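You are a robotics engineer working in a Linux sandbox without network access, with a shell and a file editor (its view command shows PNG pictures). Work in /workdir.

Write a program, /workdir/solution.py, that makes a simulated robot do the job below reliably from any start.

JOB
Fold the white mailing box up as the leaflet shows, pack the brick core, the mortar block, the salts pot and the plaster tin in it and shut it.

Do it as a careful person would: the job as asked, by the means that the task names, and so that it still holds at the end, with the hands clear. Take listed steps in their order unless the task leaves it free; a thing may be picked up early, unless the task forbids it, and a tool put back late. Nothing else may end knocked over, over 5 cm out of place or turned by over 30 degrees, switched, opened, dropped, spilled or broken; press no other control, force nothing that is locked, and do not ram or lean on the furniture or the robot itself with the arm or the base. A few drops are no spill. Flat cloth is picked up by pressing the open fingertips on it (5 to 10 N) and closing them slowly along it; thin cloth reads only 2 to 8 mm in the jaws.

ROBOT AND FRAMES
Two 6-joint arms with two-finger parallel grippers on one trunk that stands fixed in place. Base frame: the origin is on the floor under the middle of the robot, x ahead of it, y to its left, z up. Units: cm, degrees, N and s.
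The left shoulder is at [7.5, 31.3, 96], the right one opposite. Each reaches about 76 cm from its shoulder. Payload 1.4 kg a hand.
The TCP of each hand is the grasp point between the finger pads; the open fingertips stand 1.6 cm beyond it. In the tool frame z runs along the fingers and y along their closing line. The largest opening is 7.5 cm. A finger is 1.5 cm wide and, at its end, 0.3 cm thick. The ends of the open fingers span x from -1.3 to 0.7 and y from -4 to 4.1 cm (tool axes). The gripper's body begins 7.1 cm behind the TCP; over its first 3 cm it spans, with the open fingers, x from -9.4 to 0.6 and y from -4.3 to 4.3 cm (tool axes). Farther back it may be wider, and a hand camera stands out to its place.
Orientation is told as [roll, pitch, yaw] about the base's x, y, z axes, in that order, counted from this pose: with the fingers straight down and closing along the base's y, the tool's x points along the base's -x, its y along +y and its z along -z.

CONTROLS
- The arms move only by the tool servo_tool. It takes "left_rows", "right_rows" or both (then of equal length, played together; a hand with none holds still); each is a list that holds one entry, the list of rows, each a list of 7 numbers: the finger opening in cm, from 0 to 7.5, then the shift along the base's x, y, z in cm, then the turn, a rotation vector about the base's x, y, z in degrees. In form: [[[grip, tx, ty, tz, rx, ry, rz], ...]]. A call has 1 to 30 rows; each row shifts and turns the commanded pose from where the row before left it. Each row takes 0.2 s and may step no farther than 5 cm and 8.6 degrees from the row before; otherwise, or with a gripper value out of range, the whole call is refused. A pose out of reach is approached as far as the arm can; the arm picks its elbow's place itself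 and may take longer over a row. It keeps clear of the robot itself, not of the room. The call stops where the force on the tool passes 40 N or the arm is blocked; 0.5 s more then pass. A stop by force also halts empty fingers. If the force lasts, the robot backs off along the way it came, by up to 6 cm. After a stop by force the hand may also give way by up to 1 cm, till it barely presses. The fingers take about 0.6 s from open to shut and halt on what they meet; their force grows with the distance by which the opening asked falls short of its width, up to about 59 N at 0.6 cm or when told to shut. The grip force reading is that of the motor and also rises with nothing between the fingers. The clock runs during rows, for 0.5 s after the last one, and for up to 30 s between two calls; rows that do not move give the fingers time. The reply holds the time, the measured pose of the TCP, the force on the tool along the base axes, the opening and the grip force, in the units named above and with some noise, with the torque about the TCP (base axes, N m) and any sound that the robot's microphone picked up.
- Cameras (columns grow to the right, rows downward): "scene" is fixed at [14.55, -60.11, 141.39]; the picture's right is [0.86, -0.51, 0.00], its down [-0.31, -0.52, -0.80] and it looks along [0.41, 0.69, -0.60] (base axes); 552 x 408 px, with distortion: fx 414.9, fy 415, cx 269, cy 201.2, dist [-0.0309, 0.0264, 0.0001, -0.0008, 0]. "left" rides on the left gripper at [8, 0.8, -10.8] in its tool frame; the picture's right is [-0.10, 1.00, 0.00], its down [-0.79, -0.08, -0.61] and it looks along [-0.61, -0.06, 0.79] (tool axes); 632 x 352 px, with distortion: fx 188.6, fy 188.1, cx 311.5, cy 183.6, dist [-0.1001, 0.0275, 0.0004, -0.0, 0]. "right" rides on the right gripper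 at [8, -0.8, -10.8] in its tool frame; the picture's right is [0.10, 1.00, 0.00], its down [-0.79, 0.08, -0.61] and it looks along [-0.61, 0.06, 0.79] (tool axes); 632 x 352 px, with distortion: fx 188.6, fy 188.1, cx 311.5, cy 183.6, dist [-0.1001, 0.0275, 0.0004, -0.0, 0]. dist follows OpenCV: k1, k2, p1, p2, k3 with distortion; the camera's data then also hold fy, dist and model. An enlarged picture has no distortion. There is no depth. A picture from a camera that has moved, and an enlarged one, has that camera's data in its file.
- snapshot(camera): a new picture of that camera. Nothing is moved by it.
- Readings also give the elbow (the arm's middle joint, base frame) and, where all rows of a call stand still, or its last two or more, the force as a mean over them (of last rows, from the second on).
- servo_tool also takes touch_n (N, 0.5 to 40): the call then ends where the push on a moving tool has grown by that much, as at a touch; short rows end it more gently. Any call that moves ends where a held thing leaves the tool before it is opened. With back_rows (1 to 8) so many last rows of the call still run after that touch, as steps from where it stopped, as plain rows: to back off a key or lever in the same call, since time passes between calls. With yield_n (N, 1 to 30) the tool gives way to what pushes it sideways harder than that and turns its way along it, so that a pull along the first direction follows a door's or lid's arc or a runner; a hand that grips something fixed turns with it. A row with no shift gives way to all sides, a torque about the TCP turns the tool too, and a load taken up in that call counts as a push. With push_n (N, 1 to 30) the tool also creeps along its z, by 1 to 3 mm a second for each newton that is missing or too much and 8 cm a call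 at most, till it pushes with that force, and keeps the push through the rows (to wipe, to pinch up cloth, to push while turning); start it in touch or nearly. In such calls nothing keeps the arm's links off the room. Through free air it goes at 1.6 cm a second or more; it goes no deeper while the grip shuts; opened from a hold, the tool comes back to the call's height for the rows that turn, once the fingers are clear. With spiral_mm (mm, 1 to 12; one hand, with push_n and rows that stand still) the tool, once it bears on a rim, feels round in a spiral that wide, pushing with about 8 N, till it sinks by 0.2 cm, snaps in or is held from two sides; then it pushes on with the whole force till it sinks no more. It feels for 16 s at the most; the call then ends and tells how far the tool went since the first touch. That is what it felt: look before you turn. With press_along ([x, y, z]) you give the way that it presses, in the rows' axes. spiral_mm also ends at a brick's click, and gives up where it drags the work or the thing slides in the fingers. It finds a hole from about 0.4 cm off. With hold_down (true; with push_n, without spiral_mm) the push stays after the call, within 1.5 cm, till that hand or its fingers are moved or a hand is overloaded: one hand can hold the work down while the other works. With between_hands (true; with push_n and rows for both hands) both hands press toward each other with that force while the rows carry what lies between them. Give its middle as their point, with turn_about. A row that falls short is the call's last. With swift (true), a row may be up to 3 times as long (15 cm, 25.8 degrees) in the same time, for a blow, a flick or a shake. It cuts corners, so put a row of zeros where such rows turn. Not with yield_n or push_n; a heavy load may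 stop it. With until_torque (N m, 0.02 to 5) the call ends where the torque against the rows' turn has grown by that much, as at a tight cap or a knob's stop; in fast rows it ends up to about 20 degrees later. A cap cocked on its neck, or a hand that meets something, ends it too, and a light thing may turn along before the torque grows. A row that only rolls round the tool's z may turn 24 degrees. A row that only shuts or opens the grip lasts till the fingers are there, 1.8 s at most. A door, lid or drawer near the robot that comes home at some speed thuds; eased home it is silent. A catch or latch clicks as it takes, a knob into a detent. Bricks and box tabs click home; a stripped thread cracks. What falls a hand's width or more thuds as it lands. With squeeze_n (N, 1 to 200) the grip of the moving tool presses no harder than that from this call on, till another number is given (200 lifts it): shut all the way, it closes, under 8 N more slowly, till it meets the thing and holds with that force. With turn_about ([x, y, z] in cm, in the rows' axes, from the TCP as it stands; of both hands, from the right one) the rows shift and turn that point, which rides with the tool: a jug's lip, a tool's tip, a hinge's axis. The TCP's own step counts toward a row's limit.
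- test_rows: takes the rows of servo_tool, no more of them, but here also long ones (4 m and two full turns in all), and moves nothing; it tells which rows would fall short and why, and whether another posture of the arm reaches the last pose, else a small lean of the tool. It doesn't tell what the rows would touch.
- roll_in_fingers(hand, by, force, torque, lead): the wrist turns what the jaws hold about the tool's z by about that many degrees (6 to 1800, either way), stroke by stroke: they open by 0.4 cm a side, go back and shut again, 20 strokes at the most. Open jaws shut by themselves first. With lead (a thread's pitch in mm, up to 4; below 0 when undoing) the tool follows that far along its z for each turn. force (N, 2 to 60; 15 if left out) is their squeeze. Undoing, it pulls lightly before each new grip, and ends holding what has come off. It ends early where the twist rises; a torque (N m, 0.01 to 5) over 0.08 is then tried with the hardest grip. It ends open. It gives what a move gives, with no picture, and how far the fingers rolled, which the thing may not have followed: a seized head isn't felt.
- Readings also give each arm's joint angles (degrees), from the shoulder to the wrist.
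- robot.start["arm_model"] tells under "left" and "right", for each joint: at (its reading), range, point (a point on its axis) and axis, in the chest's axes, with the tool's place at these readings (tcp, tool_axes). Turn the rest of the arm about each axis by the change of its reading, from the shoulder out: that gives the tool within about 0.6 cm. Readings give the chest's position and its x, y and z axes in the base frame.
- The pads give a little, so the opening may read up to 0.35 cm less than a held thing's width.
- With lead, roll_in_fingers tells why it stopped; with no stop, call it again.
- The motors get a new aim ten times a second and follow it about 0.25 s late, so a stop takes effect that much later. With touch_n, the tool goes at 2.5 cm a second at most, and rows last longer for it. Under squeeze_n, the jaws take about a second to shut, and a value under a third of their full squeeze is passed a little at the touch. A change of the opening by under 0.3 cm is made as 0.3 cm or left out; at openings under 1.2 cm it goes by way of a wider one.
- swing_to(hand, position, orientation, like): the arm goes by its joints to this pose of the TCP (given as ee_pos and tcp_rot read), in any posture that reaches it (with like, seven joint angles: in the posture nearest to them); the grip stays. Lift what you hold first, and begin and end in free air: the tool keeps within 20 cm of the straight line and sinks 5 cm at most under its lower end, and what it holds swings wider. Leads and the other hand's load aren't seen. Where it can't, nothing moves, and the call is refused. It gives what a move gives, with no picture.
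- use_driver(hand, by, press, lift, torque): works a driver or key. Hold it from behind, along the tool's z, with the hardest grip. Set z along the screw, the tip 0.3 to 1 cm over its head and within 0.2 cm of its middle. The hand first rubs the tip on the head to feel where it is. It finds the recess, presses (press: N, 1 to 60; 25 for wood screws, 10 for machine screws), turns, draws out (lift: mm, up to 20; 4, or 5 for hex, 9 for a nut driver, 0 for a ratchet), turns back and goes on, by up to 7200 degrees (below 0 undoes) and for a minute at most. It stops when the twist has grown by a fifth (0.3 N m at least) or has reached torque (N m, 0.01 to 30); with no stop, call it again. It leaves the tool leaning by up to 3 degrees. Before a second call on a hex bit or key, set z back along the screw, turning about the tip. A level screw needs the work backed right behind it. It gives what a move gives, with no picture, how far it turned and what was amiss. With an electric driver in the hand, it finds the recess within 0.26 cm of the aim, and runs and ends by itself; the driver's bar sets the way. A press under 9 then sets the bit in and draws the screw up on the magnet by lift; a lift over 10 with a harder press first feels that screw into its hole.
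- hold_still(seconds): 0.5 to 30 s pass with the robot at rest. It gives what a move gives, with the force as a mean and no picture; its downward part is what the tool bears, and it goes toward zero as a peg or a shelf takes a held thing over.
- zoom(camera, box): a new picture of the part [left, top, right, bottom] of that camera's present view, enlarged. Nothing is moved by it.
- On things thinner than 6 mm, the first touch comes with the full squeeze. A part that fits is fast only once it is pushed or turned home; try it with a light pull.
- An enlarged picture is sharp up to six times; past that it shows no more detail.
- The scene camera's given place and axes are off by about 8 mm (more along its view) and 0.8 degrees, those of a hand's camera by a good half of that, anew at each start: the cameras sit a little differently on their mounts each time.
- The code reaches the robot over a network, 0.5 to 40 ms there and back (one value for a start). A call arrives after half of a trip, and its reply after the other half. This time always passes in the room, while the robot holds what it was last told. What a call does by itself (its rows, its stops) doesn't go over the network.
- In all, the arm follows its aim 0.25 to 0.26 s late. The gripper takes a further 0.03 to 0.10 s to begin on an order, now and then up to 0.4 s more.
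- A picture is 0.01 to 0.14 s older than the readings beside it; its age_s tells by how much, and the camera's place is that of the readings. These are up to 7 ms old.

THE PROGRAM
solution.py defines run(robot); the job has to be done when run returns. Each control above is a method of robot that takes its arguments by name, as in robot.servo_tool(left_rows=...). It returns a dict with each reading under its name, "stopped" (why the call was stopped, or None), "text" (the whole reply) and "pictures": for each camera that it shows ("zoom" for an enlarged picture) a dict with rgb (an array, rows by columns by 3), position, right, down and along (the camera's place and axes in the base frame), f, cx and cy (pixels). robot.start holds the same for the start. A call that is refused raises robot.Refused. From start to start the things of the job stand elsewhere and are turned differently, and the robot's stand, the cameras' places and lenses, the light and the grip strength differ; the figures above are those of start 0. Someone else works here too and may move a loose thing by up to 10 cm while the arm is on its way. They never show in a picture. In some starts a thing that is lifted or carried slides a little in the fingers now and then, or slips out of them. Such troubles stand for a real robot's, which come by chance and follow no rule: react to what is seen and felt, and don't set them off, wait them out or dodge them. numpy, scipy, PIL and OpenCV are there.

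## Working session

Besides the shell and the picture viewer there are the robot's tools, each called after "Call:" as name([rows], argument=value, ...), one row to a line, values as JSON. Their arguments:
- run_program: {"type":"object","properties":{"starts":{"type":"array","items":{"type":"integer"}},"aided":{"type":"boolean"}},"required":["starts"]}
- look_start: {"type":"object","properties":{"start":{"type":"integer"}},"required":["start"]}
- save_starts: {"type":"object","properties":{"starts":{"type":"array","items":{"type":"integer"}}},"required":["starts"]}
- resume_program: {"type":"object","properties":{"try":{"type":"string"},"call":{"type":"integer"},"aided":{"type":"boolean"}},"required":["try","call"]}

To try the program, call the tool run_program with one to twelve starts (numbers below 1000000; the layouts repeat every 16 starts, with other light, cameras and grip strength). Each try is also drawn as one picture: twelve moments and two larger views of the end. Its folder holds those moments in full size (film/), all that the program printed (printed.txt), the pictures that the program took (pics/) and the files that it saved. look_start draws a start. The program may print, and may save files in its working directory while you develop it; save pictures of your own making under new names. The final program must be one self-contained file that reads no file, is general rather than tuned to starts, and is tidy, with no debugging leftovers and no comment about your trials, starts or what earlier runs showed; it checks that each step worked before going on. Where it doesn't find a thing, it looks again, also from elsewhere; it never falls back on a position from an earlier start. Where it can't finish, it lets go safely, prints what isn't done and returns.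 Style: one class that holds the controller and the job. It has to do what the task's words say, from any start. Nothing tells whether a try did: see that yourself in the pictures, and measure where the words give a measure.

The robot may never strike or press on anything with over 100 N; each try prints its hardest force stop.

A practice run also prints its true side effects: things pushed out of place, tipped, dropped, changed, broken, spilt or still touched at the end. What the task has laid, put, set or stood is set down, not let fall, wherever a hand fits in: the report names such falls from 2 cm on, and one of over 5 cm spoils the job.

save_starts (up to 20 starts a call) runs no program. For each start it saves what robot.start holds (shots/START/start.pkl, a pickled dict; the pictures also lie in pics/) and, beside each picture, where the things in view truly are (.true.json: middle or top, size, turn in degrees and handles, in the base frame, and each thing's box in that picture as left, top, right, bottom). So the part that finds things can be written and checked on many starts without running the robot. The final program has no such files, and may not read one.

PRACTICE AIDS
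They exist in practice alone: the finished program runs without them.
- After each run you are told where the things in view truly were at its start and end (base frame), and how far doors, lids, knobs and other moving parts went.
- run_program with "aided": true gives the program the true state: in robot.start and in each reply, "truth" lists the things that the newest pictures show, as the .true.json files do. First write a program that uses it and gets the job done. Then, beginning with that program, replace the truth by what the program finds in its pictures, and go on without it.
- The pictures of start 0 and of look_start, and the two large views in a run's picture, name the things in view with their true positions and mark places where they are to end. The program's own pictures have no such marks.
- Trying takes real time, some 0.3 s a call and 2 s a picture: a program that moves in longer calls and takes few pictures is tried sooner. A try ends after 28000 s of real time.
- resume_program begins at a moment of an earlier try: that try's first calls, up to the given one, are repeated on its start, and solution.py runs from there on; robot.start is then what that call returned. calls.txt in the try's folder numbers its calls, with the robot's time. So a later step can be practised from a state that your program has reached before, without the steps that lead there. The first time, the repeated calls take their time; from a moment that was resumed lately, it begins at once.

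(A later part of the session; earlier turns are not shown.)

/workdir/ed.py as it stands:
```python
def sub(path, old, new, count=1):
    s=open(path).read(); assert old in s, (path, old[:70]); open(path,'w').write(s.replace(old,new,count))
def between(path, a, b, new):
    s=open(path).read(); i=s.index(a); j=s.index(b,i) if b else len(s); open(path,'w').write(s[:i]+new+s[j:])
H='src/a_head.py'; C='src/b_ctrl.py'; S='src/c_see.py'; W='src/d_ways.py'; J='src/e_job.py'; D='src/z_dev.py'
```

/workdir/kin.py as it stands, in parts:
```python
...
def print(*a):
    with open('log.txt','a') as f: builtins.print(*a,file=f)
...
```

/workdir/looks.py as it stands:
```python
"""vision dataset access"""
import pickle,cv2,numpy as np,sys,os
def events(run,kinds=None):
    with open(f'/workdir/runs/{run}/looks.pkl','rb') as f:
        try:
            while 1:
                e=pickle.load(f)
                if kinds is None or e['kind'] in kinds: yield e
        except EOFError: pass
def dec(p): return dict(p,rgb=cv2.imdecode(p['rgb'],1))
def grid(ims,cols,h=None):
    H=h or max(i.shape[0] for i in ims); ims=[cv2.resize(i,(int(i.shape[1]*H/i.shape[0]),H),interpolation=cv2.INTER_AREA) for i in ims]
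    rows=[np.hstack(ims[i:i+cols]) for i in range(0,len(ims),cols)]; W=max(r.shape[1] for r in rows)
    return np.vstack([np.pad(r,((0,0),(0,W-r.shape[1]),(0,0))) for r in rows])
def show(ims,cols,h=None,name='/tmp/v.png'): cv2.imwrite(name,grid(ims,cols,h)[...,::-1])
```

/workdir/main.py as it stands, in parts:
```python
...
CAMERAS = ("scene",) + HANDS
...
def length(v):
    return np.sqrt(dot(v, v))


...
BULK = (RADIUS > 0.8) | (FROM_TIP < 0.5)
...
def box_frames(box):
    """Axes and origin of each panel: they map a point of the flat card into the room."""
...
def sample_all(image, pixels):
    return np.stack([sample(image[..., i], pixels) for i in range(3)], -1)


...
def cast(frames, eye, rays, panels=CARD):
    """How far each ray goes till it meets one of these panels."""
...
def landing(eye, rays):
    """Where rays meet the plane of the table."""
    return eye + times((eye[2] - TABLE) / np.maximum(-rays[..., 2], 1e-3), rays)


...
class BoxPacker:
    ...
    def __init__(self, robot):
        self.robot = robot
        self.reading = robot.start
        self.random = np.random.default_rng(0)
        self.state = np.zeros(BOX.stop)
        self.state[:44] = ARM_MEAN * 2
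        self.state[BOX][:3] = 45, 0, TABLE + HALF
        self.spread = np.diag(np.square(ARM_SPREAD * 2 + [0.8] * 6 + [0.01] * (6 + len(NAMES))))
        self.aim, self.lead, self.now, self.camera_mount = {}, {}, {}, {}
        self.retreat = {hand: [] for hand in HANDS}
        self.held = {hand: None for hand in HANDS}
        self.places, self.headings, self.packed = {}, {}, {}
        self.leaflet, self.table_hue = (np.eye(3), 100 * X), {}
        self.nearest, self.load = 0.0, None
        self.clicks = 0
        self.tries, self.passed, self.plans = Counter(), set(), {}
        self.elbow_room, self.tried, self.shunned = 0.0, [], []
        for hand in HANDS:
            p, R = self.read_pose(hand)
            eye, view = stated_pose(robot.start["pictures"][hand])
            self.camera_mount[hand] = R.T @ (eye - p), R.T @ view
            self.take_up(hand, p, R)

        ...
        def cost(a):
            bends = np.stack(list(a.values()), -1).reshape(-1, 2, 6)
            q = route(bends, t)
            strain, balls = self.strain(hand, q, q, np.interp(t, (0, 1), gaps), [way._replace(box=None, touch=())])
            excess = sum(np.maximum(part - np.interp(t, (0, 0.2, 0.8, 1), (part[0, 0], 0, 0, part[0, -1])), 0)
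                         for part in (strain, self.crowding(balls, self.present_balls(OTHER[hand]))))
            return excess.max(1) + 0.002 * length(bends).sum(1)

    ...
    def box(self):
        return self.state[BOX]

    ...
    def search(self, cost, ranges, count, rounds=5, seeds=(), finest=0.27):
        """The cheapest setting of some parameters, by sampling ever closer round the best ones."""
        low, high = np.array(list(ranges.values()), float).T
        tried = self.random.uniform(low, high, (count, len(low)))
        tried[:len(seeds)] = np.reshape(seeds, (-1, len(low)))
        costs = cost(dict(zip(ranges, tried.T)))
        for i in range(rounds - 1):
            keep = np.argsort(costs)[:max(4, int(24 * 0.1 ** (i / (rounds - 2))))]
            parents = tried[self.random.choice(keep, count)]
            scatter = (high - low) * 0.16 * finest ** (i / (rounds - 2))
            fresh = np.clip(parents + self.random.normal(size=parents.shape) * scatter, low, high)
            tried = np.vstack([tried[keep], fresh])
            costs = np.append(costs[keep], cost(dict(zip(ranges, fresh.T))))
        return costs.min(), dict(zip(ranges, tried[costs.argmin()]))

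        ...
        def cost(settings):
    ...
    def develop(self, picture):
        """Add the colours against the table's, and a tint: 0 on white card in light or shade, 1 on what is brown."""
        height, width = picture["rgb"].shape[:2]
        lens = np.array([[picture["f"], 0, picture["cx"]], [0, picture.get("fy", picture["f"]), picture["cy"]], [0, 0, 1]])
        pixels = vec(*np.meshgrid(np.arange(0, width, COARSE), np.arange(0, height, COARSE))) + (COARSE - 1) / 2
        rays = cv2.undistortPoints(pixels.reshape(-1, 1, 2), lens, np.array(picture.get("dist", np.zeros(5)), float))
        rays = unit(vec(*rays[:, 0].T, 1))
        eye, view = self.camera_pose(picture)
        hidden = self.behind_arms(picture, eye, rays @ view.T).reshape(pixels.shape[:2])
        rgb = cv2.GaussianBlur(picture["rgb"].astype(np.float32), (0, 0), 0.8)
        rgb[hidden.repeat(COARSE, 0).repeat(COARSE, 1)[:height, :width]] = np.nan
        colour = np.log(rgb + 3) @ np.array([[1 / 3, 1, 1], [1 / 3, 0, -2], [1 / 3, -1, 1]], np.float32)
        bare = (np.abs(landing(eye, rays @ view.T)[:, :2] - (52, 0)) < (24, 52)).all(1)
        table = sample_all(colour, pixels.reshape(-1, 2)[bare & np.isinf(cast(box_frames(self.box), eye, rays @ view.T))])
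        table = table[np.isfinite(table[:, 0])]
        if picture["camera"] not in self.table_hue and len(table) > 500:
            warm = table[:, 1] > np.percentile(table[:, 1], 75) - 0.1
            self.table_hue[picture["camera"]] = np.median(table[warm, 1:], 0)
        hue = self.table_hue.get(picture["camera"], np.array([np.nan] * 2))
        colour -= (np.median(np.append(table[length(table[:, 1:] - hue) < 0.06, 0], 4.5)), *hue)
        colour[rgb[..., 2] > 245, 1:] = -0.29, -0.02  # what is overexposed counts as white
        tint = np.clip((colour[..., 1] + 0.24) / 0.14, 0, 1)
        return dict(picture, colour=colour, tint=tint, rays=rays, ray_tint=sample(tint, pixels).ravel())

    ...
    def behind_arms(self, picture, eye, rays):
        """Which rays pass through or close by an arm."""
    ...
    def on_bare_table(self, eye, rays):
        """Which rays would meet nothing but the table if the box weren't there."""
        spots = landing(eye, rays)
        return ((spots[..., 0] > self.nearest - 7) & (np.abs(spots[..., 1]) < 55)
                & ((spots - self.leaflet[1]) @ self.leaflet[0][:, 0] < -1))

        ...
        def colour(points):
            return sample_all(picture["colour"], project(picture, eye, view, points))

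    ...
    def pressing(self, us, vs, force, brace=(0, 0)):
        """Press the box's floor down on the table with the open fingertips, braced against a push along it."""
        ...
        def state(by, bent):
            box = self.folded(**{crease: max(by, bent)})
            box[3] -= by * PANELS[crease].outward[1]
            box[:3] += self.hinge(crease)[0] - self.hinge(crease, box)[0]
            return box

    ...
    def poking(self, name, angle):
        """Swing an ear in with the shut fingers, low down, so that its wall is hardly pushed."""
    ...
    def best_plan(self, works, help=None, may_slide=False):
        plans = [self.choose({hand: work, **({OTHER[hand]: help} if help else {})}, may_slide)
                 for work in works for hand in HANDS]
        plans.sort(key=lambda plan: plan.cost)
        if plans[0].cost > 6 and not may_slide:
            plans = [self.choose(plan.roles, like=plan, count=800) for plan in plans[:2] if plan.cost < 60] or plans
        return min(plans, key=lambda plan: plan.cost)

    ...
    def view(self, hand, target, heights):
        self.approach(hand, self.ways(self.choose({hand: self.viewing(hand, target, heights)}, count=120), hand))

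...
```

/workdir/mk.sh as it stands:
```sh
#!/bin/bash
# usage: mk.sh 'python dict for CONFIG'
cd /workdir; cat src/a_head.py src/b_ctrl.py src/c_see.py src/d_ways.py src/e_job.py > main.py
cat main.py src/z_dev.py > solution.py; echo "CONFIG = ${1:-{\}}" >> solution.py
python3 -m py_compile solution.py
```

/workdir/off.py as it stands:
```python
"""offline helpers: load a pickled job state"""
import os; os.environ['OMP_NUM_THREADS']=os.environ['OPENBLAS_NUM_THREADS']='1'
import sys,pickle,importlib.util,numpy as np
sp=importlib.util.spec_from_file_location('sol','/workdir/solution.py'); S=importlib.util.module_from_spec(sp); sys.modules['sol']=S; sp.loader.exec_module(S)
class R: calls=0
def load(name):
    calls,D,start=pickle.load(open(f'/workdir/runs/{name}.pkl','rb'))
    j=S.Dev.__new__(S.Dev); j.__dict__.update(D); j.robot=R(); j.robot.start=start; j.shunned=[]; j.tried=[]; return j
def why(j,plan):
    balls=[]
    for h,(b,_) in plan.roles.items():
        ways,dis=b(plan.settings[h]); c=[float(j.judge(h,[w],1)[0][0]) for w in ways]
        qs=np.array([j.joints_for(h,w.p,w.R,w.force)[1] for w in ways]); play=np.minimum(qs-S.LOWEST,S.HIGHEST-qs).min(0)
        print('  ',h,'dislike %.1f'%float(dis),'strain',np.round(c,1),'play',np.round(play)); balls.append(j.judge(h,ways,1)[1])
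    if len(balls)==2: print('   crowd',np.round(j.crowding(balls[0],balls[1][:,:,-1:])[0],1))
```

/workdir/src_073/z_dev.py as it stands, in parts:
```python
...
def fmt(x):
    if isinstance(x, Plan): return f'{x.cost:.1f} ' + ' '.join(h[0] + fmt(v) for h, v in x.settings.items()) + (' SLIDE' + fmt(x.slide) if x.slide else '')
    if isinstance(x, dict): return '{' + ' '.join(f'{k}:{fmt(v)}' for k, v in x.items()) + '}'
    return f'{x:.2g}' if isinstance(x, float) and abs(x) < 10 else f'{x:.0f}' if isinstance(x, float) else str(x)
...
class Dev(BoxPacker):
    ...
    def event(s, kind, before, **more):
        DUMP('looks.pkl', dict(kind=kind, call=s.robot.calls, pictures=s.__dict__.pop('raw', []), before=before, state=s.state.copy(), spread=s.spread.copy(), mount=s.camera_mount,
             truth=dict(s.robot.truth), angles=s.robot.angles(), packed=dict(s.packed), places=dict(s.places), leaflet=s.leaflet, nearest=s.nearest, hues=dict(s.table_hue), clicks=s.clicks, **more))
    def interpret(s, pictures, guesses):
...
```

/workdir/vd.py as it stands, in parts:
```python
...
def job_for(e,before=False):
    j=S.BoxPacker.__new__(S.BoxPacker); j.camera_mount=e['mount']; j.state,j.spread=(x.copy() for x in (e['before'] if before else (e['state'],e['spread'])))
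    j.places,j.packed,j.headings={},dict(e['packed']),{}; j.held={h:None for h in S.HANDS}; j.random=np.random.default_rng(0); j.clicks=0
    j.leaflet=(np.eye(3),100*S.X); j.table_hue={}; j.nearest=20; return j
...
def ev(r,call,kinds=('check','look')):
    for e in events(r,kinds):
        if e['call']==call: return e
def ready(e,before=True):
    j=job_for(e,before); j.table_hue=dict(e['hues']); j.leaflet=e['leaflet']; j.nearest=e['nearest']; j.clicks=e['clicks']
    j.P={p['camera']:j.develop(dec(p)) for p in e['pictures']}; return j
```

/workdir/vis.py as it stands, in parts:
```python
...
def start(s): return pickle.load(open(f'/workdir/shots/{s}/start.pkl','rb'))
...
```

```bash
cd /workdir && (dmesg 2>/dev/null | grep -i "oom\|killed" | tail -5); cat > _a.py <<'EOF'
from off import *
import tracemalloc, time
print(S.BULK.sum(), len(S.BALLS))
j=load('073_start102/state7')
tracemalloc.start(); T=time.process_time()
p=j.best_plan([j.poking('back ear+',148)], j.pressing((-6,6),(-6,6),15)); print(S.fmt(p), tracemalloc.get_traced_memory()[1]/1e6, time.process_time()-T)
tracemalloc.reset_peak(); T=time.process_time()
p=j.best_plan([j.poking('back ear+',148)], j.pressing((-6,6),(-6,6),15),True); print(S.fmt(p), tracemalloc.get_traced_memory()[1]/1e6, time.process_time()-T)
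import resource; print(resource.getrusage(0).ru_maxrss/1e3)
EOF
python3 _a.py; grep "^   \." runs/073_start111/log.txt | sed -n 1,75p | cut -c1-120
```

```text
57 85
9.4 l{about x:-28 about y:-10 heading:-57 follow:0.76} r{u:-4.2 v:-5.3 heading:120 lean:-37 effort:0.95} 944.971559 18.589559709000003
6.3 l{about x:-15 about y:2.1 heading:1.7 follow:0.26} r{u:-2.1 v:-6 heading:-19 lean:-31 effort:1} SLIDE{x:2.1 y:-0.65 turn:26} 236.401118 7.842109024000003
1056.648
   . c48 r | at=43.5,-9.1,31/0
   . c53 r z0.0 0.2 0.2 -0.1 F -0.2 -0.3 -4.8 g 5.99 | 
   . c54 r z0.1 0.3 0.2 -0.0 F -1.2 1.9 -5.2 g 6.0 | at=42.4,-8.4,30/0
   . c55 r z0.1 0.5 0.0 0.0 F -1.4 2.2 -5.1 g 6.0 | at=41.5,-7.8,30/0
   . c56 r z0.1 0.5 0.1 -0.0 F -1.5 2.2 -4.9 g 6.0 | at=40.5,-7.1,30/0
   . c57 r z0.2 0.5 0.1 0.0 F -1.6 2.3 -4.6 g 6.0 | at=39.3,-6.4,30/0
   . c58 r z0.1 0.5 0.1 -0.0 F -0.6 -0.0 -3.9 g 5.99 | 
   . c66 l z0.2 -0.1 -0.1 0.2 F -1.8 -0.4 -14.7 g 6.04 | 
   . c67 l z-0.1 -0.2 -0.1 0.2 F -2.8 0.1 -23.0 g 6.04 | 
   . c74 r z0.3 0.0 -0.4 -0.1 F 0.5 1.2 -5.7 g 3.99 | 
   . c75 r z0.4 0.4 -0.3 -0.1 F 5.1 0.2 -4.0 g 4.03 | 
   . c76 r z0.4 -0.1 -0.3 -0.2 F 9.4 0.9 -3.1 g 4.08 | 
   . c77 r z0.3 -0.2 -0.3 -0.2 F 9.5 -0.1 -3.0 g 4.08 | 
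   . c78 r z2.3 5.1 -1.3 -1.3 F 0.8 0.2 1.8 g 4.01 | s-=11
   . c87 l z-0.1 -0.3 -0.0 0.2 F -2.0 -0.3 -14.9 g 6.04 | 
   . c88 l z-0.3 -0.3 -0.2 0.4 F -3.6 -0.4 -25.0 g 6.04 | 
   . c96 r z0.1 -0.5 -0.1 -0.2 F 0.6 0.6 -5.6 g 4.01 | s-=6
   . c97 r z0.2 0.6 -0.3 -0.2 F 4.7 -0.3 -2.6 g 4.05 | s-=8 at=39.4,-6.4,30/0
   . c98 r z0.3 -0.2 -0.1 -0.2 F 9.7 -0.0 -1.6 g 4.08 | 
   . c99 r z3.7 0.8 -0.2 0.3 F 7.0 1.0 -3.5 g 4.07 | s-=65
   . c101 r | s-=36
   . c108 l z0.0 -0.2 0.0 0.2 F -0.2 -0.5 -14.4 g 6.06 | 
   . c109 l z-0.2 -0.2 -0.1 0.3 F -0.6 -0.3 -22.9 g 6.06 | 
   . c114 r | s-=30
   . c117 r z1.2 -0.1 0.1 -0.2 F -0.2 -0.7 1.8 | 
   . c118 r z1.9 3.2 -0.1 0.4 F -1.1 -1.3 4.2 | 
   . c119 r z3.9 2.4 -0.0 0.4 F -0.6 -0.8 1.4 | 
   . c120 r z4.8 2.4 0.0 0.4 F -0.1 -0.9 0.3 | 
   . c121 r z3.7 1.5 -0.1 -0.1 F -0.8 -1.0 0.8 | 
   . c122 r z2.5 1.2 -0.4 -0.6 F 0.0 -0.6 -0.1 | 
   . c123 r z0.5 0.6 -1.2 -1.8 F -0.4 -0.5 1.7 | 
   . c132 l z0.0 -0.3 0.1 0.1 F -0.2 -0.3 -12.1 g 6.06 | 
   . c133 l z-0.2 -0.2 -0.0 0.3 F -0.4 -0.6 -21.6 g 6.06 | 
   . c138 r | s-=26
   . c143 r z0.6 -0.3 0.0 -0.3 F -1.3 -0.5 4.3 | s-=28
   . c144 r z2.0 3.6 0.1 1.0 F -3.3 -1.2 7.1 | 
   . c145 r z4.5 2.9 0.1 1.2 F 0.4 -0.0 -1.0 | 
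   . c146 r z5.1 2.2 0.0 0.6 F -0.4 -0.5 1.1 | 
   . c147 r z3.8 1.0 0.0 -0.0 F -1.0 -0.6 1.9 | 
   . c148 r z3.8 0.9 0.0 -0.0 F -1.2 -0.5 1.5 | 
   . c149 r z3.7 0.6 -0.0 -0.1 F -1.3 -0.5 1.7 | 
   . c150 r z3.0 -0.1 0.0 -0.4 F -1.4 -0.5 2.5 | 
   . c151 r z3.0 0.2 -0.0 -0.2 F -0.8 -0.4 0.9 | 
   . c152 r z2.6 0.0 0.0 -0.5 F -0.6 -0.5 1.1 | 
   . c153 r z2.1 -0.0 -0.1 -0.6 F -0.8 -0.5 1.4 | 
   . c154 r z1.6 -0.3 -0.1 -0.8 F -0.6 -0.4 0.6 | 
   . c155 r z1.0 -0.8 -0.1 -1.2 F -0.5 -0.4 0.3 | 
   . c164 l z0.3 0.0 0.1 0.2 F -0.4 -0.7 -14.5 g 6.04 | 
   . c165 l z-0.1 -0.0 0.2 0.2 F -0.5 -0.2 -23.3 g 6.02 | 
   . c170 r | s-=26
   . c175 r z-0.0 -1.5 0.2 -0.7 F 0.4 -1.1 3.1 | s-=28
   . c176 r z0.1 -1.7 0.2 -0.7 F 4.1 -0.7 4.1 | 
   . c177 r z1.5 1.0 0.6 0.5 F 4.6 -1.1 2.1 | s-=66 at=39.5,-6.3,29/0
   . c178 r z2.2 1.2 0.2 0.6 F 1.7 -0.6 1.4 | s-=73
   . c179 r z3.5 1.9 -0.1 0.8 F 0.2 -0.4 1.9 | s-=39
   . c180 r z4.2 2.3 -0.1 0.7 F -1.9 -1.3 3.5 | 
   . c181 r z4.8 2.2 -0.3 0.4 F -0.9 -0.7 2.3 | 
   . c182 r z3.6 1.3 -0.4 -0.2 F -0.6 -0.4 1.6 | 
   . c183 r z2.1 1.4 -0.7 -0.9 F -0.6 -0.6 1.7 | 
   . c184 r z0.0 1.2 -1.5 -2.0 F -0.2 -0.3 1.3 | 
   . c186 r | at=39.6,-6.3,29/0
   . c199 l z-0.0 -0.3 0.0 0.2 F -0.2 -0.4 -14.9 g 6.06 | 
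   . c200 l z-0.2 -0.3 -0.1 0.3 F -0.6 -0.4 -24.9 g 6.06 | 
   . c205 r z1.1 -0.6 0.0 -0.4 F -1.3 -0.6 2.9 | s-=36
   . c210 r z1.2 -0.2 -0.1 -0.3 F -1.1 -0.4 1.8 | 
   . c211 r z2.7 2.7 -0.3 1.0 F -3.4 -1.1 5.4 | 
   . c212 r z4.9 2.7 -0.3 1.4 F -1.3 -0.2 1.3 | 
   . c213 r z5.2 1.8 -0.3 0.8 F -0.7 -0.5 0.5 | 
   . c214 r z4.2 0.9 -0.1 0.2 F -1.2 -1.0 1.6 | 
   . c215 r z3.4 0.2 -0.0 -0.2 F -1.8 -1.0 1.7 | 
   . c216 r z2.8 -0.1 0.0 -0.4 F -1.5 -0.8 1.8 | 
   . c217 r z2.5 -0.4 0.0 -0.6 F -0.6 -0.7 0.9 | 
   . c218 r z2.1 -0.3 -0.1 -0.8 F -1.5 -1.1 1.2 | 
   . c219 r z1.4 -0.8 -0.1 -1.1 F -1.1 -1.0 0.8 | 
   . c220 r z1.7 -0.3 -0.1 -0.9 F -2.7 -1.5 3.9 | 
```

```bash
cd /workdir && cat v3.py; cat > _a.py <<'EOF'
from vd import *
for e in events('073_start111',('look','check')):
    j=job_for(e); j.table_hue=dict(e['hues']); j.leaflet=e['leaflet']; j.nearest=e['nearest']
    t=e['truth']['white mailing box']; b=e['belief']
    print(e['kind'],e['call'],[p['camera'][0] for p in e['pictures']],b[2].sum(),b[3].sum(),np.round(j.box[:6],1),np.round(t['centre'],1),round(t['yaw']), 'scene',np.round(j.state[S.SCENE],1))
    if e['call']>130: break
print(np.round(j.state[:22],1)); print(np.round(j.state[22:44],1))
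EOF
python3 _a.py; python3 v3.py 073_111:62
```

```text
"""v3.py run:call ... : estimate (top row) and truth (bottom row)"""
from vd import *
ims=[]
for a in sys.argv[1:]:
    r,c=a.split(':'); r=r.replace('_','_start'); e=ev(r,int(c)); j=ready(e,False)
    ims+=[marked(j,p) for p in j.P.values()]
    for n,v in e['angles'].items(): j.box[S.CREASE[n]]=v
    ims+=[marked(j,p) for p in j.P.values()]
show(ims,len(j.P),300)
look 6 ['s', 's', 'l'] 148 6 [42.9 -9.4 74.1 -0.  -0.  30.1] [43.5 -9.1 74.1] 31 scene [ 0.2 -0.2  0.4  0.3  0.4 -0.4]
look 8 ['l'] 137 5 [42.9 -9.4 74.1 -0.  -0.  30.2] [43.5 -9.1 74.1] 31 scene [ 0.2 -0.2  0.4  0.3  0.4 -0.3]
look 10 ['l'] 196 5 [43.  -9.4 74.1 -0.  -0.  30.1] [43.5 -9.1 74.1] 31 scene [ 0.2 -0.2  0.3  0.3  0.4 -0.4]
look 12 ['l'] 172 6 [43.  -9.2 74.1 -0.  -0.  30.1] [43.5 -9.1 74.1] 31 scene [ 0.2 -0.   0.3  0.3  0.4 -0.4]
look 14 ['l'] 139 6 [43.  -9.2 74.1 -0.  -0.  30.1] [43.5 -9.1 74.1] 31 scene [ 0.2 -0.   0.3  0.3  0.4 -0.4]
look 16 ['l'] 174 4 [42.9 -9.1 74.1 -0.  -0.  30.1] [43.5 -9.1 74.1] 31 scene [ 0.2  0.1  0.3  0.3  0.4 -0.4]
check 21 ['r', 's', 'l'] 324 169 [42.9 -9.2 74.1  0.  -0.  30.1] [43.5 -9.1 74.1] 31 scene [ 0.2  0.   0.6  0.2  0.5 -0.4]
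check 25 ['r', 's', 'l'] 382 175 [42.9 -9.2 74.1  0.  -0.  30.1] [43.5 -9.1 74.1] 31 scene [ 0.2  0.   0.7  0.2  0.5 -0.4]
check 29 ['r', 's', 'l'] 342 191 [42.9 -9.3 74.1  0.  -0.  30.1] [43.5 -9.1 74.1] 31 scene [ 0.2  0.   0.9  0.1  0.5 -0.5]
check 33 ['r', 's', 'l'] 350 224 [42.9 -9.3 74.1  0.  -0.  30.1] [43.5 -9.1 74.1] 31 scene [ 0.2  0.   0.9  0.1  0.6 -0.5]
check 37 ['r', 's', 'l'] 370 146 [42.9 -9.3 74.1  0.  -0.  30.1] [43.5 -9.1 74.1] 31 scene [ 0.2  0.   1.   0.1  0.6 -0.5]
check 41 ['r', 's', 'l'] 315 149 [42.9 -9.3 74.1  0.  -0.  30.1] [43.5 -9.1 74.1] 31 scene [ 0.2  0.   1.   0.1  0.6 -0.5]
look 47 ['s', 'l', 'r'] 365 138 [42.9 -9.2 74.1  0.  -0.  30.2] [43.5 -9.1 74.1] 31 scene [ 0.2 -0.   1.   0.1  0.6 -0.4]
check 62 ['s', 'l', 'r'] 353 132 [38.8 -6.5 74.1  0.  -0.  29. ] [39.3 -6.4 74.2] 30 scene [ 0.2 -0.1  1.   0.1  0.5 -0.4]
look 65 ['l'] 92 12 [38.8 -6.5 74.1  0.  -0.  29. ] [39.3 -6.4 74.2] 30 scene [ 0.2 -0.1  1.   0.1  0.5 -0.4]
look 71 ['s', 'l', 'r'] 204 88 [38.8 -6.5 74.1  0.  -0.  29. ] [39.3 -6.4 74.1] 30 scene [ 0.2 -0.1  1.   0.1  0.5 -0.4]
check 84 ['s', 'l', 'r'] 234 66 [38.9 -6.4 74.1  0.  -0.  29.1] [39.3 -6.4 74.2] 30 scene [ 0.2 -0.1  0.9  0.2  0.5 -0.4]
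look 86 ['l'] 152 1 [38.9 -6.4 74.1  0.  -0.  29. ] [39.3 -6.4 74.2] 30 scene [ 0.2 -0.1  0.9  0.2  0.5 -0.4]
look 92 ['s', 'l', 'r'] 228 72 [38.9 -6.5 74.1  0.  -0.  29. ] [39.3 -6.4 74.1] 30 scene [ 0.2 -0.1  0.9  0.2  0.5 -0.5]
check 105 ['s', 'l', 'r'] 314 93 [39.  -6.4 74.1  0.  -0.  29.1] [39.4 -6.4 74.2] 30 scene [ 0.2 -0.   0.9  0.2  0.5 -0.4]
look 107 ['l'] 99 3 [39.  -6.5 74.1  0.  -0.  29.1] [39.4 -6.4 74.2] 30 scene [ 0.2 -0.   0.9  0.2  0.5 -0.5]
look 113 ['s', 'l', 'r'] 180 55 [39.  -6.5 74.1  0.  -0.  29.2] [39.4 -6.4 74.1] 30 scene [ 0.2 -0.   0.9  0.2  0.5 -0.4]
check 129 ['s', 'l', 'r'] 292 137 [39.  -6.4 74.1  0.  -0.  29.2] [39.4 -6.4 74.2] 30 scene [ 0.2 -0.   0.9  0.2  0.5 -0.4]
look 131 ['l'] 125 3 [39.  -6.4 74.1  0.  -0.  29.2] [39.4 -6.4 74.2] 30 scene [ 0.2 -0.   0.9  0.2  0.5 -0.4]
[-1.1 -0.3 -0.  -0.6  2.5  0.4 -0.1 -0.  -0.1 -0.2 -1.1 -0.   0.1  0.2  1.   1.1 -0.3  0.1 -0.  -0.1  0.1 -0. ]
[-1.2  1.6  1.5  0.3 -1.6  0.5  0.  -0.  -0.1 -0.1 -0.6 -0.   0.1  0.3  0.6  0.9  0.1  0.   0.   0.   0.1  0. ]
```

View /tmp/v.png

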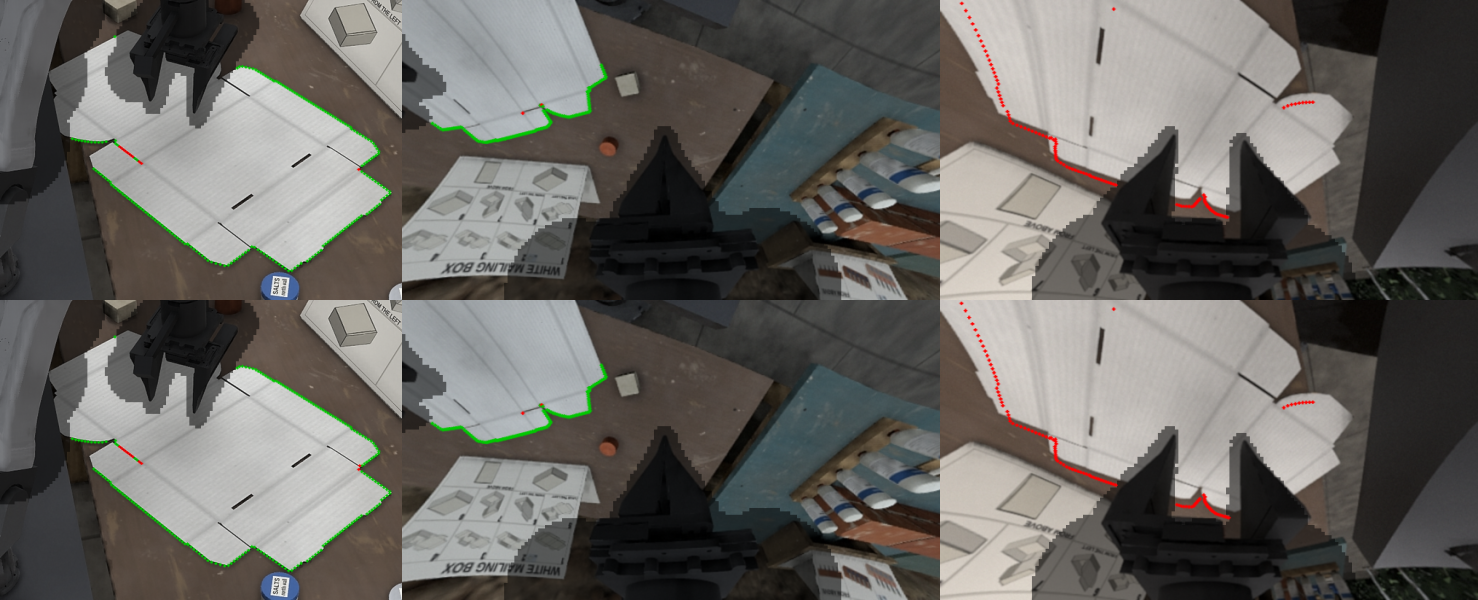

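```bash
cd /workdir && cat > _a.py <<'EOF'
from vd import *
ims=[]
for c in (21,25,47):
    e=ev('073_start111',c); j=ready(e,False); print(e['hues']); p=j.P['right']
    t=np.nan_to_num(p['tint'],nan=.5); ims+= [p['rgb'], np.dstack([t*255]*3).astype(np.uint8)]
    col=p['colour']; m=np.isfinite(col[...,0]); br=col[m][:,0]>0.6; print('bright', np.percentile(col[m][br,1],[10,50,90]))
show(ims,2,260)
import glob
for r in sorted(glob.glob('runs/073_*')+glob.glob('runs/069_*')):
    r=r[5:]
    for e in events(r,('look','check')):
        if len(e['hues'])==3:
            j=ready(e,False); w={}
            for c,p in j.P.items():
                col=p['colour']; m=np.isfinite(col[...,0]); br=(col[m][:,0]>0.5); w[c]=np.median(col[m][br,1]) if br.any() else 0
            if len(w)==3: print(r,' '.join(f"{c[0]} {e['hues'][c][0]:.2f},{e['hues'][c][1]:.2f} w{w[c]:.2f}" for c in S.CAMERAS)); break
EOF
python3 _a.py
```

```text
{'scene': array([0.28, 0.03], dtype=float32), 'left': array([0.23, 0.02], dtype=float32), 'right': array([ 0.12, -0.01], dtype=float32)}Traceback (most recent call last):
  File "/workdir/_a.py", line 6, in <module>
    col=p['colour']; m=np.isfinite(col[...,0]); br=col[m][:,0]>0.6; print('bright', np.percentile(col[m][br,1],[10,50,90]))
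                                                                                    ~~~~~~~~~~~~~^^^^^^^^^^^^^^^^^^^^^^^^^
    return _quantile_unchecked(
        a, q, axis, out, overwrite_input, method, keepdims, weights)
    return _ureduce(a,
                    func=_quantile_ureduce_func,
    ...<5 lines>...
                    overwrite_input=overwrite_input,
                    method=method)
    r = func(a, **kwargs)
    result = _quantile(arr,
                       quantiles=q,
    ...<2 lines>...
                       out=out,
                       weights=wgt)
    slices_having_nans = np.isnan(arr[-1, ...])
                                  ~~~^^^^^^^^^
IndexError: index -1 is out of bounds for axis 0 with size 0
```

View /tmp/v.png

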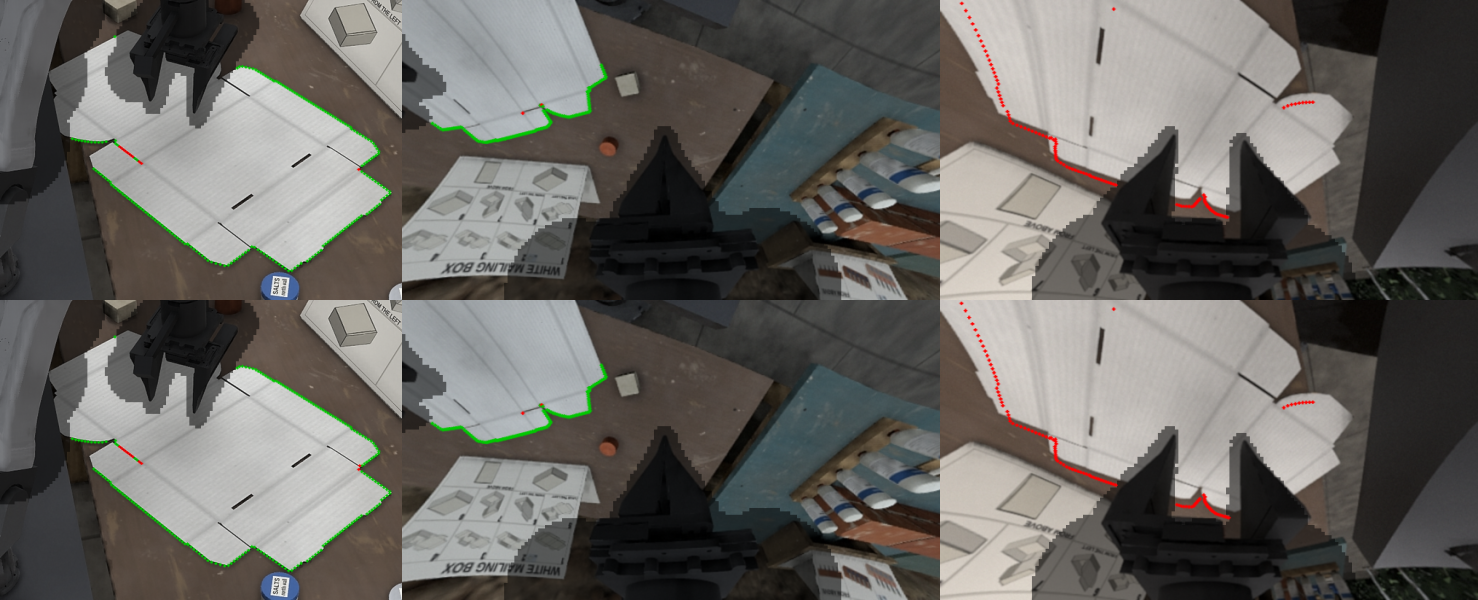

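```bash
cd /workdir && cat > _e3.py <<'EOF'
from ed import *
between(S, "        bare = (np.abs(landing(eye, rays @ view.T)", "        colour[rgb[..., 2] > 245", '''        bare = (np.abs(landing(eye, sights)[:, :2] - (52, 0)) < (24, 52)).all(1) & self.on_bare_table(eye, sights)
        table = sample_all(colour, pixels.reshape(-1, 2)[bare & np.isinf(cast(box_frames(self.box), eye, sights))])
        table = table[np.isfinite(table[:, 0])]
        hues = self.table_hues[picture["camera"]]
        if len(table) > 300:
            hues.append(np.median(table[table[:, 1] > np.percentile(table[:, 1], 80) - 0.1, 1:], 0))
        hue = np.median(hues or [(np.nan, np.nan)], 0)
        colour -= (np.median(np.append(table[length(table[:, 1:] - hue) < 0.06, 0], 4.5)), *hue)
''')
sub(S, '''        hidden = self.behind_arms(picture, eye, rays @ view.T).reshape''', '''        sights = rays @ view.T
        hidden = self.behind_arms(picture, eye, sights).reshape''')
sub(C, "self.leaflet, self.table_hue = (np.eye(3), 100 * X), {}", "self.leaflet, self.table_hues = (np.eye(3), 100 * X), {camera: [] for camera in CAMERAS}")
sub(D, "hues=dict(s.table_hue)", "hues={c: np.median(h, 0) for c, h in s.table_hues.items() if h}")
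# memory
sub(C, '''        low, high = np.array(list(ranges.values()), float).T
        tried = self.random.uniform''', '''        def costs_of(settings):
            parts = np.array_split(settings, -(-len(settings) // 100))
            return np.concatenate([cost(dict(zip(ranges, part.T))) for part in parts])

        low, high = np.array(list(ranges.values()), float).T
        tried = self.random.uniform''')
sub(C, "costs = cost(dict(zip(ranges, tried.T)))", "costs = costs_of(tried)")
sub(C, "costs = np.append(costs[keep], cost(dict(zip(ranges, fresh.T))))", "costs = np.append(costs[keep], costs_of(fresh))")
EOF
python3 _e3.py; ./mk.sh; grep -n "table_hue" *.py | grep -v "^main\|^solution\|^_" | cut -c1-150; cat looks.py | head -30
cat > _a.py <<'EOF'
from vd import *
import glob
from multiprocessing import Pool
def one(r):
    H={c:[] for c in S.CAMERAS}; n=0; old=None
    for e in events(r,('look','check')):
        j=job_for(e,True); j.table_hues=H; j.leaflet=e['leaflet']; j.nearest=e['nearest']
        for p in e['pictures']: j.develop(dec(p))
        n+=1; old=e['hues']
        if n>22: break
    return r[-7:]+' '+' | '.join(f"{c[0]} old {old[c][0]:.2f} first {H[c][0][0]:.2f} rng {min(h[0] for h in H[c]):.2f}-{max(h[0] for h in H[c]):.2f} n{len(H[c])}" for c in S.CAMERAS)
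with Pool(2) as p:
    for o in p.imap(one,[r[5:] for r in sorted(glob.glob('runs/073_*')+glob.glob('runs/069_*'))]): print(o)
EOF
time python3 _a.py
```

```text
t_jolt.py:12:            j=job_for(e); j.table_hue=H; j.leaflet=leaflet_of(r); j.nearest=LAY[int(r.split('start')[1])%16]-8
vd.py:9:    j.leaflet=(np.eye(3),100*S.X); j.table_hue={}; j.nearest=20; return j
vd.py:27:        j=job_for(e); j.table_hue=H
vd.py:37:    j=job_for(e,before); j.table_hue=H; j.leaflet=leaflet_of(r); j.nearest=LAY[int(r.split('start')[1])%16]-8
vd.py:53:    j=job_for(e,before); j.table_hue=dict(e['hues']); j.leaflet=e['leaflet']; j.nearest=e['nearest']; j.clicks=e['clicks']
"""vision dataset access"""
import pickle,cv2,numpy as np,sys,os
def events(run,kinds=None):
    with open(f'/workdir/runs/{run}/looks.pkl','rb') as f:
        try:
            while 1:
                e=pickle.load(f)
                if kinds is None or e['kind'] in kinds: yield e
        except EOFError: pass
def dec(p): return dict(p,rgb=cv2.imdecode(p['rgb'],1))
def grid(ims,cols,h=None):
    H=h or max(i.shape[0] for i in ims); ims=[cv2.resize(i,(int(i.shape[1]*H/i.shape[0]),H),interpolation=cv2.INTER_AREA) for i in ims]
    rows=[np.hstack(ims[i:i+cols]) for i in range(0,len(ims),cols)]; W=max(r.shape[1] for r in rows)
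    return np.vstack([np.pad(r,((0,0),(0,W-r.shape[1]),(0,0))) for r in rows])
def show(ims,cols,h=None,name='/tmp/v.png'): cv2.imwrite(name,grid(ims,cols,h)[...,::-1])
start81 s old 0.25 first 0.25 rng 0.25-0.26 n10 | l old 0.21 first 0.21 rng 0.16-0.22 n15 | r old 0.26 first 0.26 rng 0.24-0.26 n15
start82 s old 0.20 first 0.20 rng 0.20-0.20 n9 | l old 0.36 first 0.37 rng 0.34-0.37 n15 | r old 0.36 first 0.36 rng 0.34-0.37 n15
start83 s old 0.24 first 0.24 rng 0.24-0.25 n9 | l old 0.26 first 0.24 rng 0.24-0.27 n12 | r old 0.24 first 0.23 rng 0.20-0.24 n15
start84 s old 0.36 first 0.36 rng 0.36-0.36 n9 | l old 0.29 first 0.27 rng 0.26-0.29 n14 | r old 0.33 first 0.33 rng 0.29-0.34 n15
start85 s old 0.22 first 0.22 rng 0.22-0.23 n11 | l old 0.29 first 0.29 rng 0.24-0.30 n16 | r old 0.28 first 0.28 rng 0.26-0.28 n6
start86 s old 0.19 first 0.18 rng 0.18-0.19 n9 | l old 0.13 first 0.13 rng 0.09-0.14 n13 | r old 0.17 first 0.17 rng 0.15-0.17 n9
start88 s old 0.42 first 0.41 rng 0.41-0.42 n9 | l old 0.39 first 0.39 rng 0.35-0.39 n16 | r old 0.35 first 0.35 rng 0.33-0.38 n14
start89 s old 0.38 first 0.38 rng 0.38-0.39 n10 | l old 0.27 first 0.27 rng 0.27-0.29 n14 | r old 0.36 first 0.36 rng 0.31-0.37 n15
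start90 s old 0.28 first 0.28 rng 0.28-0.28 n8 | l old 0.31 first 0.30 rng 0.23-0.31 n16 | r old 0.19 first 0.19 rng 0.17-0.19 n11
start91 s old 0.24 first 0.23 rng 0.23-0.23 n10 | l old 0.25 first 0.25 rng 0.22-0.25 n14 | r old 0.28 first 0.28 rng 0.25-0.31 n16
start92 s old 0.30 first 0.30 rng 0.30-0.30 n9 | l old 0.22 first 0.24 rng 0.15-0.24 n14 | r old 0.30 first 0.30 rng 0.29-0.32 n14
start93 s old 0.29 first 0.29 rng 0.29-0.29 n9 | l old 0.25 first 0.25 rng 0.25-0.28 n12 | r old 0.29 first 0.30 rng 0.26-0.32 n15
tart100 s old 0.37 first 0.37 rng 0.37-0.38 n9 | l old 0.34 first 0.34 rng 0.33-0.36 n9 | r old 0.34 first 0.34 rng 0.30-0.35 n17
tart101 s old 0.16 first 0.16 rng 0.16-0.17 n10 | l old 0.09 first 0.09 rng 0.08-0.11 n16 | r old 0.11 first 0.11 rng 0.07-0.11 n12
tart102 s old 0.30 first 0.29 rng 0.29-0.30 n10 | l old 0.27 first 0.28 rng 0.21-0.28 n16 | r old 0.26 first 0.26 rng 0.25-0.28 n12
tart103 s old 0.31 first 0.31 rng 0.31-0.32 n9 | l old 0.33 first 0.33 rng 0.30-0.34 n13 | r old 0.29 first 0.29 rng 0.25-0.30 n13
tart104 s old 0.32 first 0.31 rng 0.31-0.31 n10 | l old 0.30 first 0.30 rng 0.28-0.31 n16 | r old 0.34 first 0.34 rng 0.32-0.38 n13
tart105 s old 0.30 first 0.30 rng 0.30-0.30 n10 | l old 0.34 first 0.34 rng 0.30-0.34 n15 | r old 0.28 first 0.28 rng 0.26-0.28 n15
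tart107 s old 0.42 first 0.42 rng 0.42-0.42 n10 | l old 0.41 first 0.40 rng 0.39-0.41 n10 | r old 0.45 first 0.45 rng 0.42-0.46 n17
tart110 s old 0.24 first 0.24 rng 0.24-0.25 n10 | l old 0.11 first 0.12 rng 0.06-0.12 n15 | r old 0.20 first 0.19 rng 0.16-0.19 n14
tart111 s old 0.28 first 0.28 rng 0.28-0.28 n16 | l old 0.23 first 0.24 rng 0.17-0.24 n23 | r old 0.12 first 0.30 rng 0.09-0.35 n12
start96 s old 0.25 first 0.25 rng 0.25-0.26 n11 | l old 0.24 first 0.25 rng 0.22-0.29 n17 | r old 0.22 first 0.21 rng 0.18-0.22 n15
start97 s old 0.21 first 0.21 rng 0.21-0.21 n10 | l old 0.19 first 0.19 rng 0.19-0.21 n15 | r old 0.24 first 0.23 rng 0.23-0.25 n16
start99 s old 0.27 first 0.27 rng 0.27-0.28 n10 | l old 0.29 first 0.28 rng 0.28-0.30 n13 | r old 0.23 first 0.23 rng 0.16-0.24 n16
real	0m15.918s
user	0m26.549s
sys	0m4.597s
```

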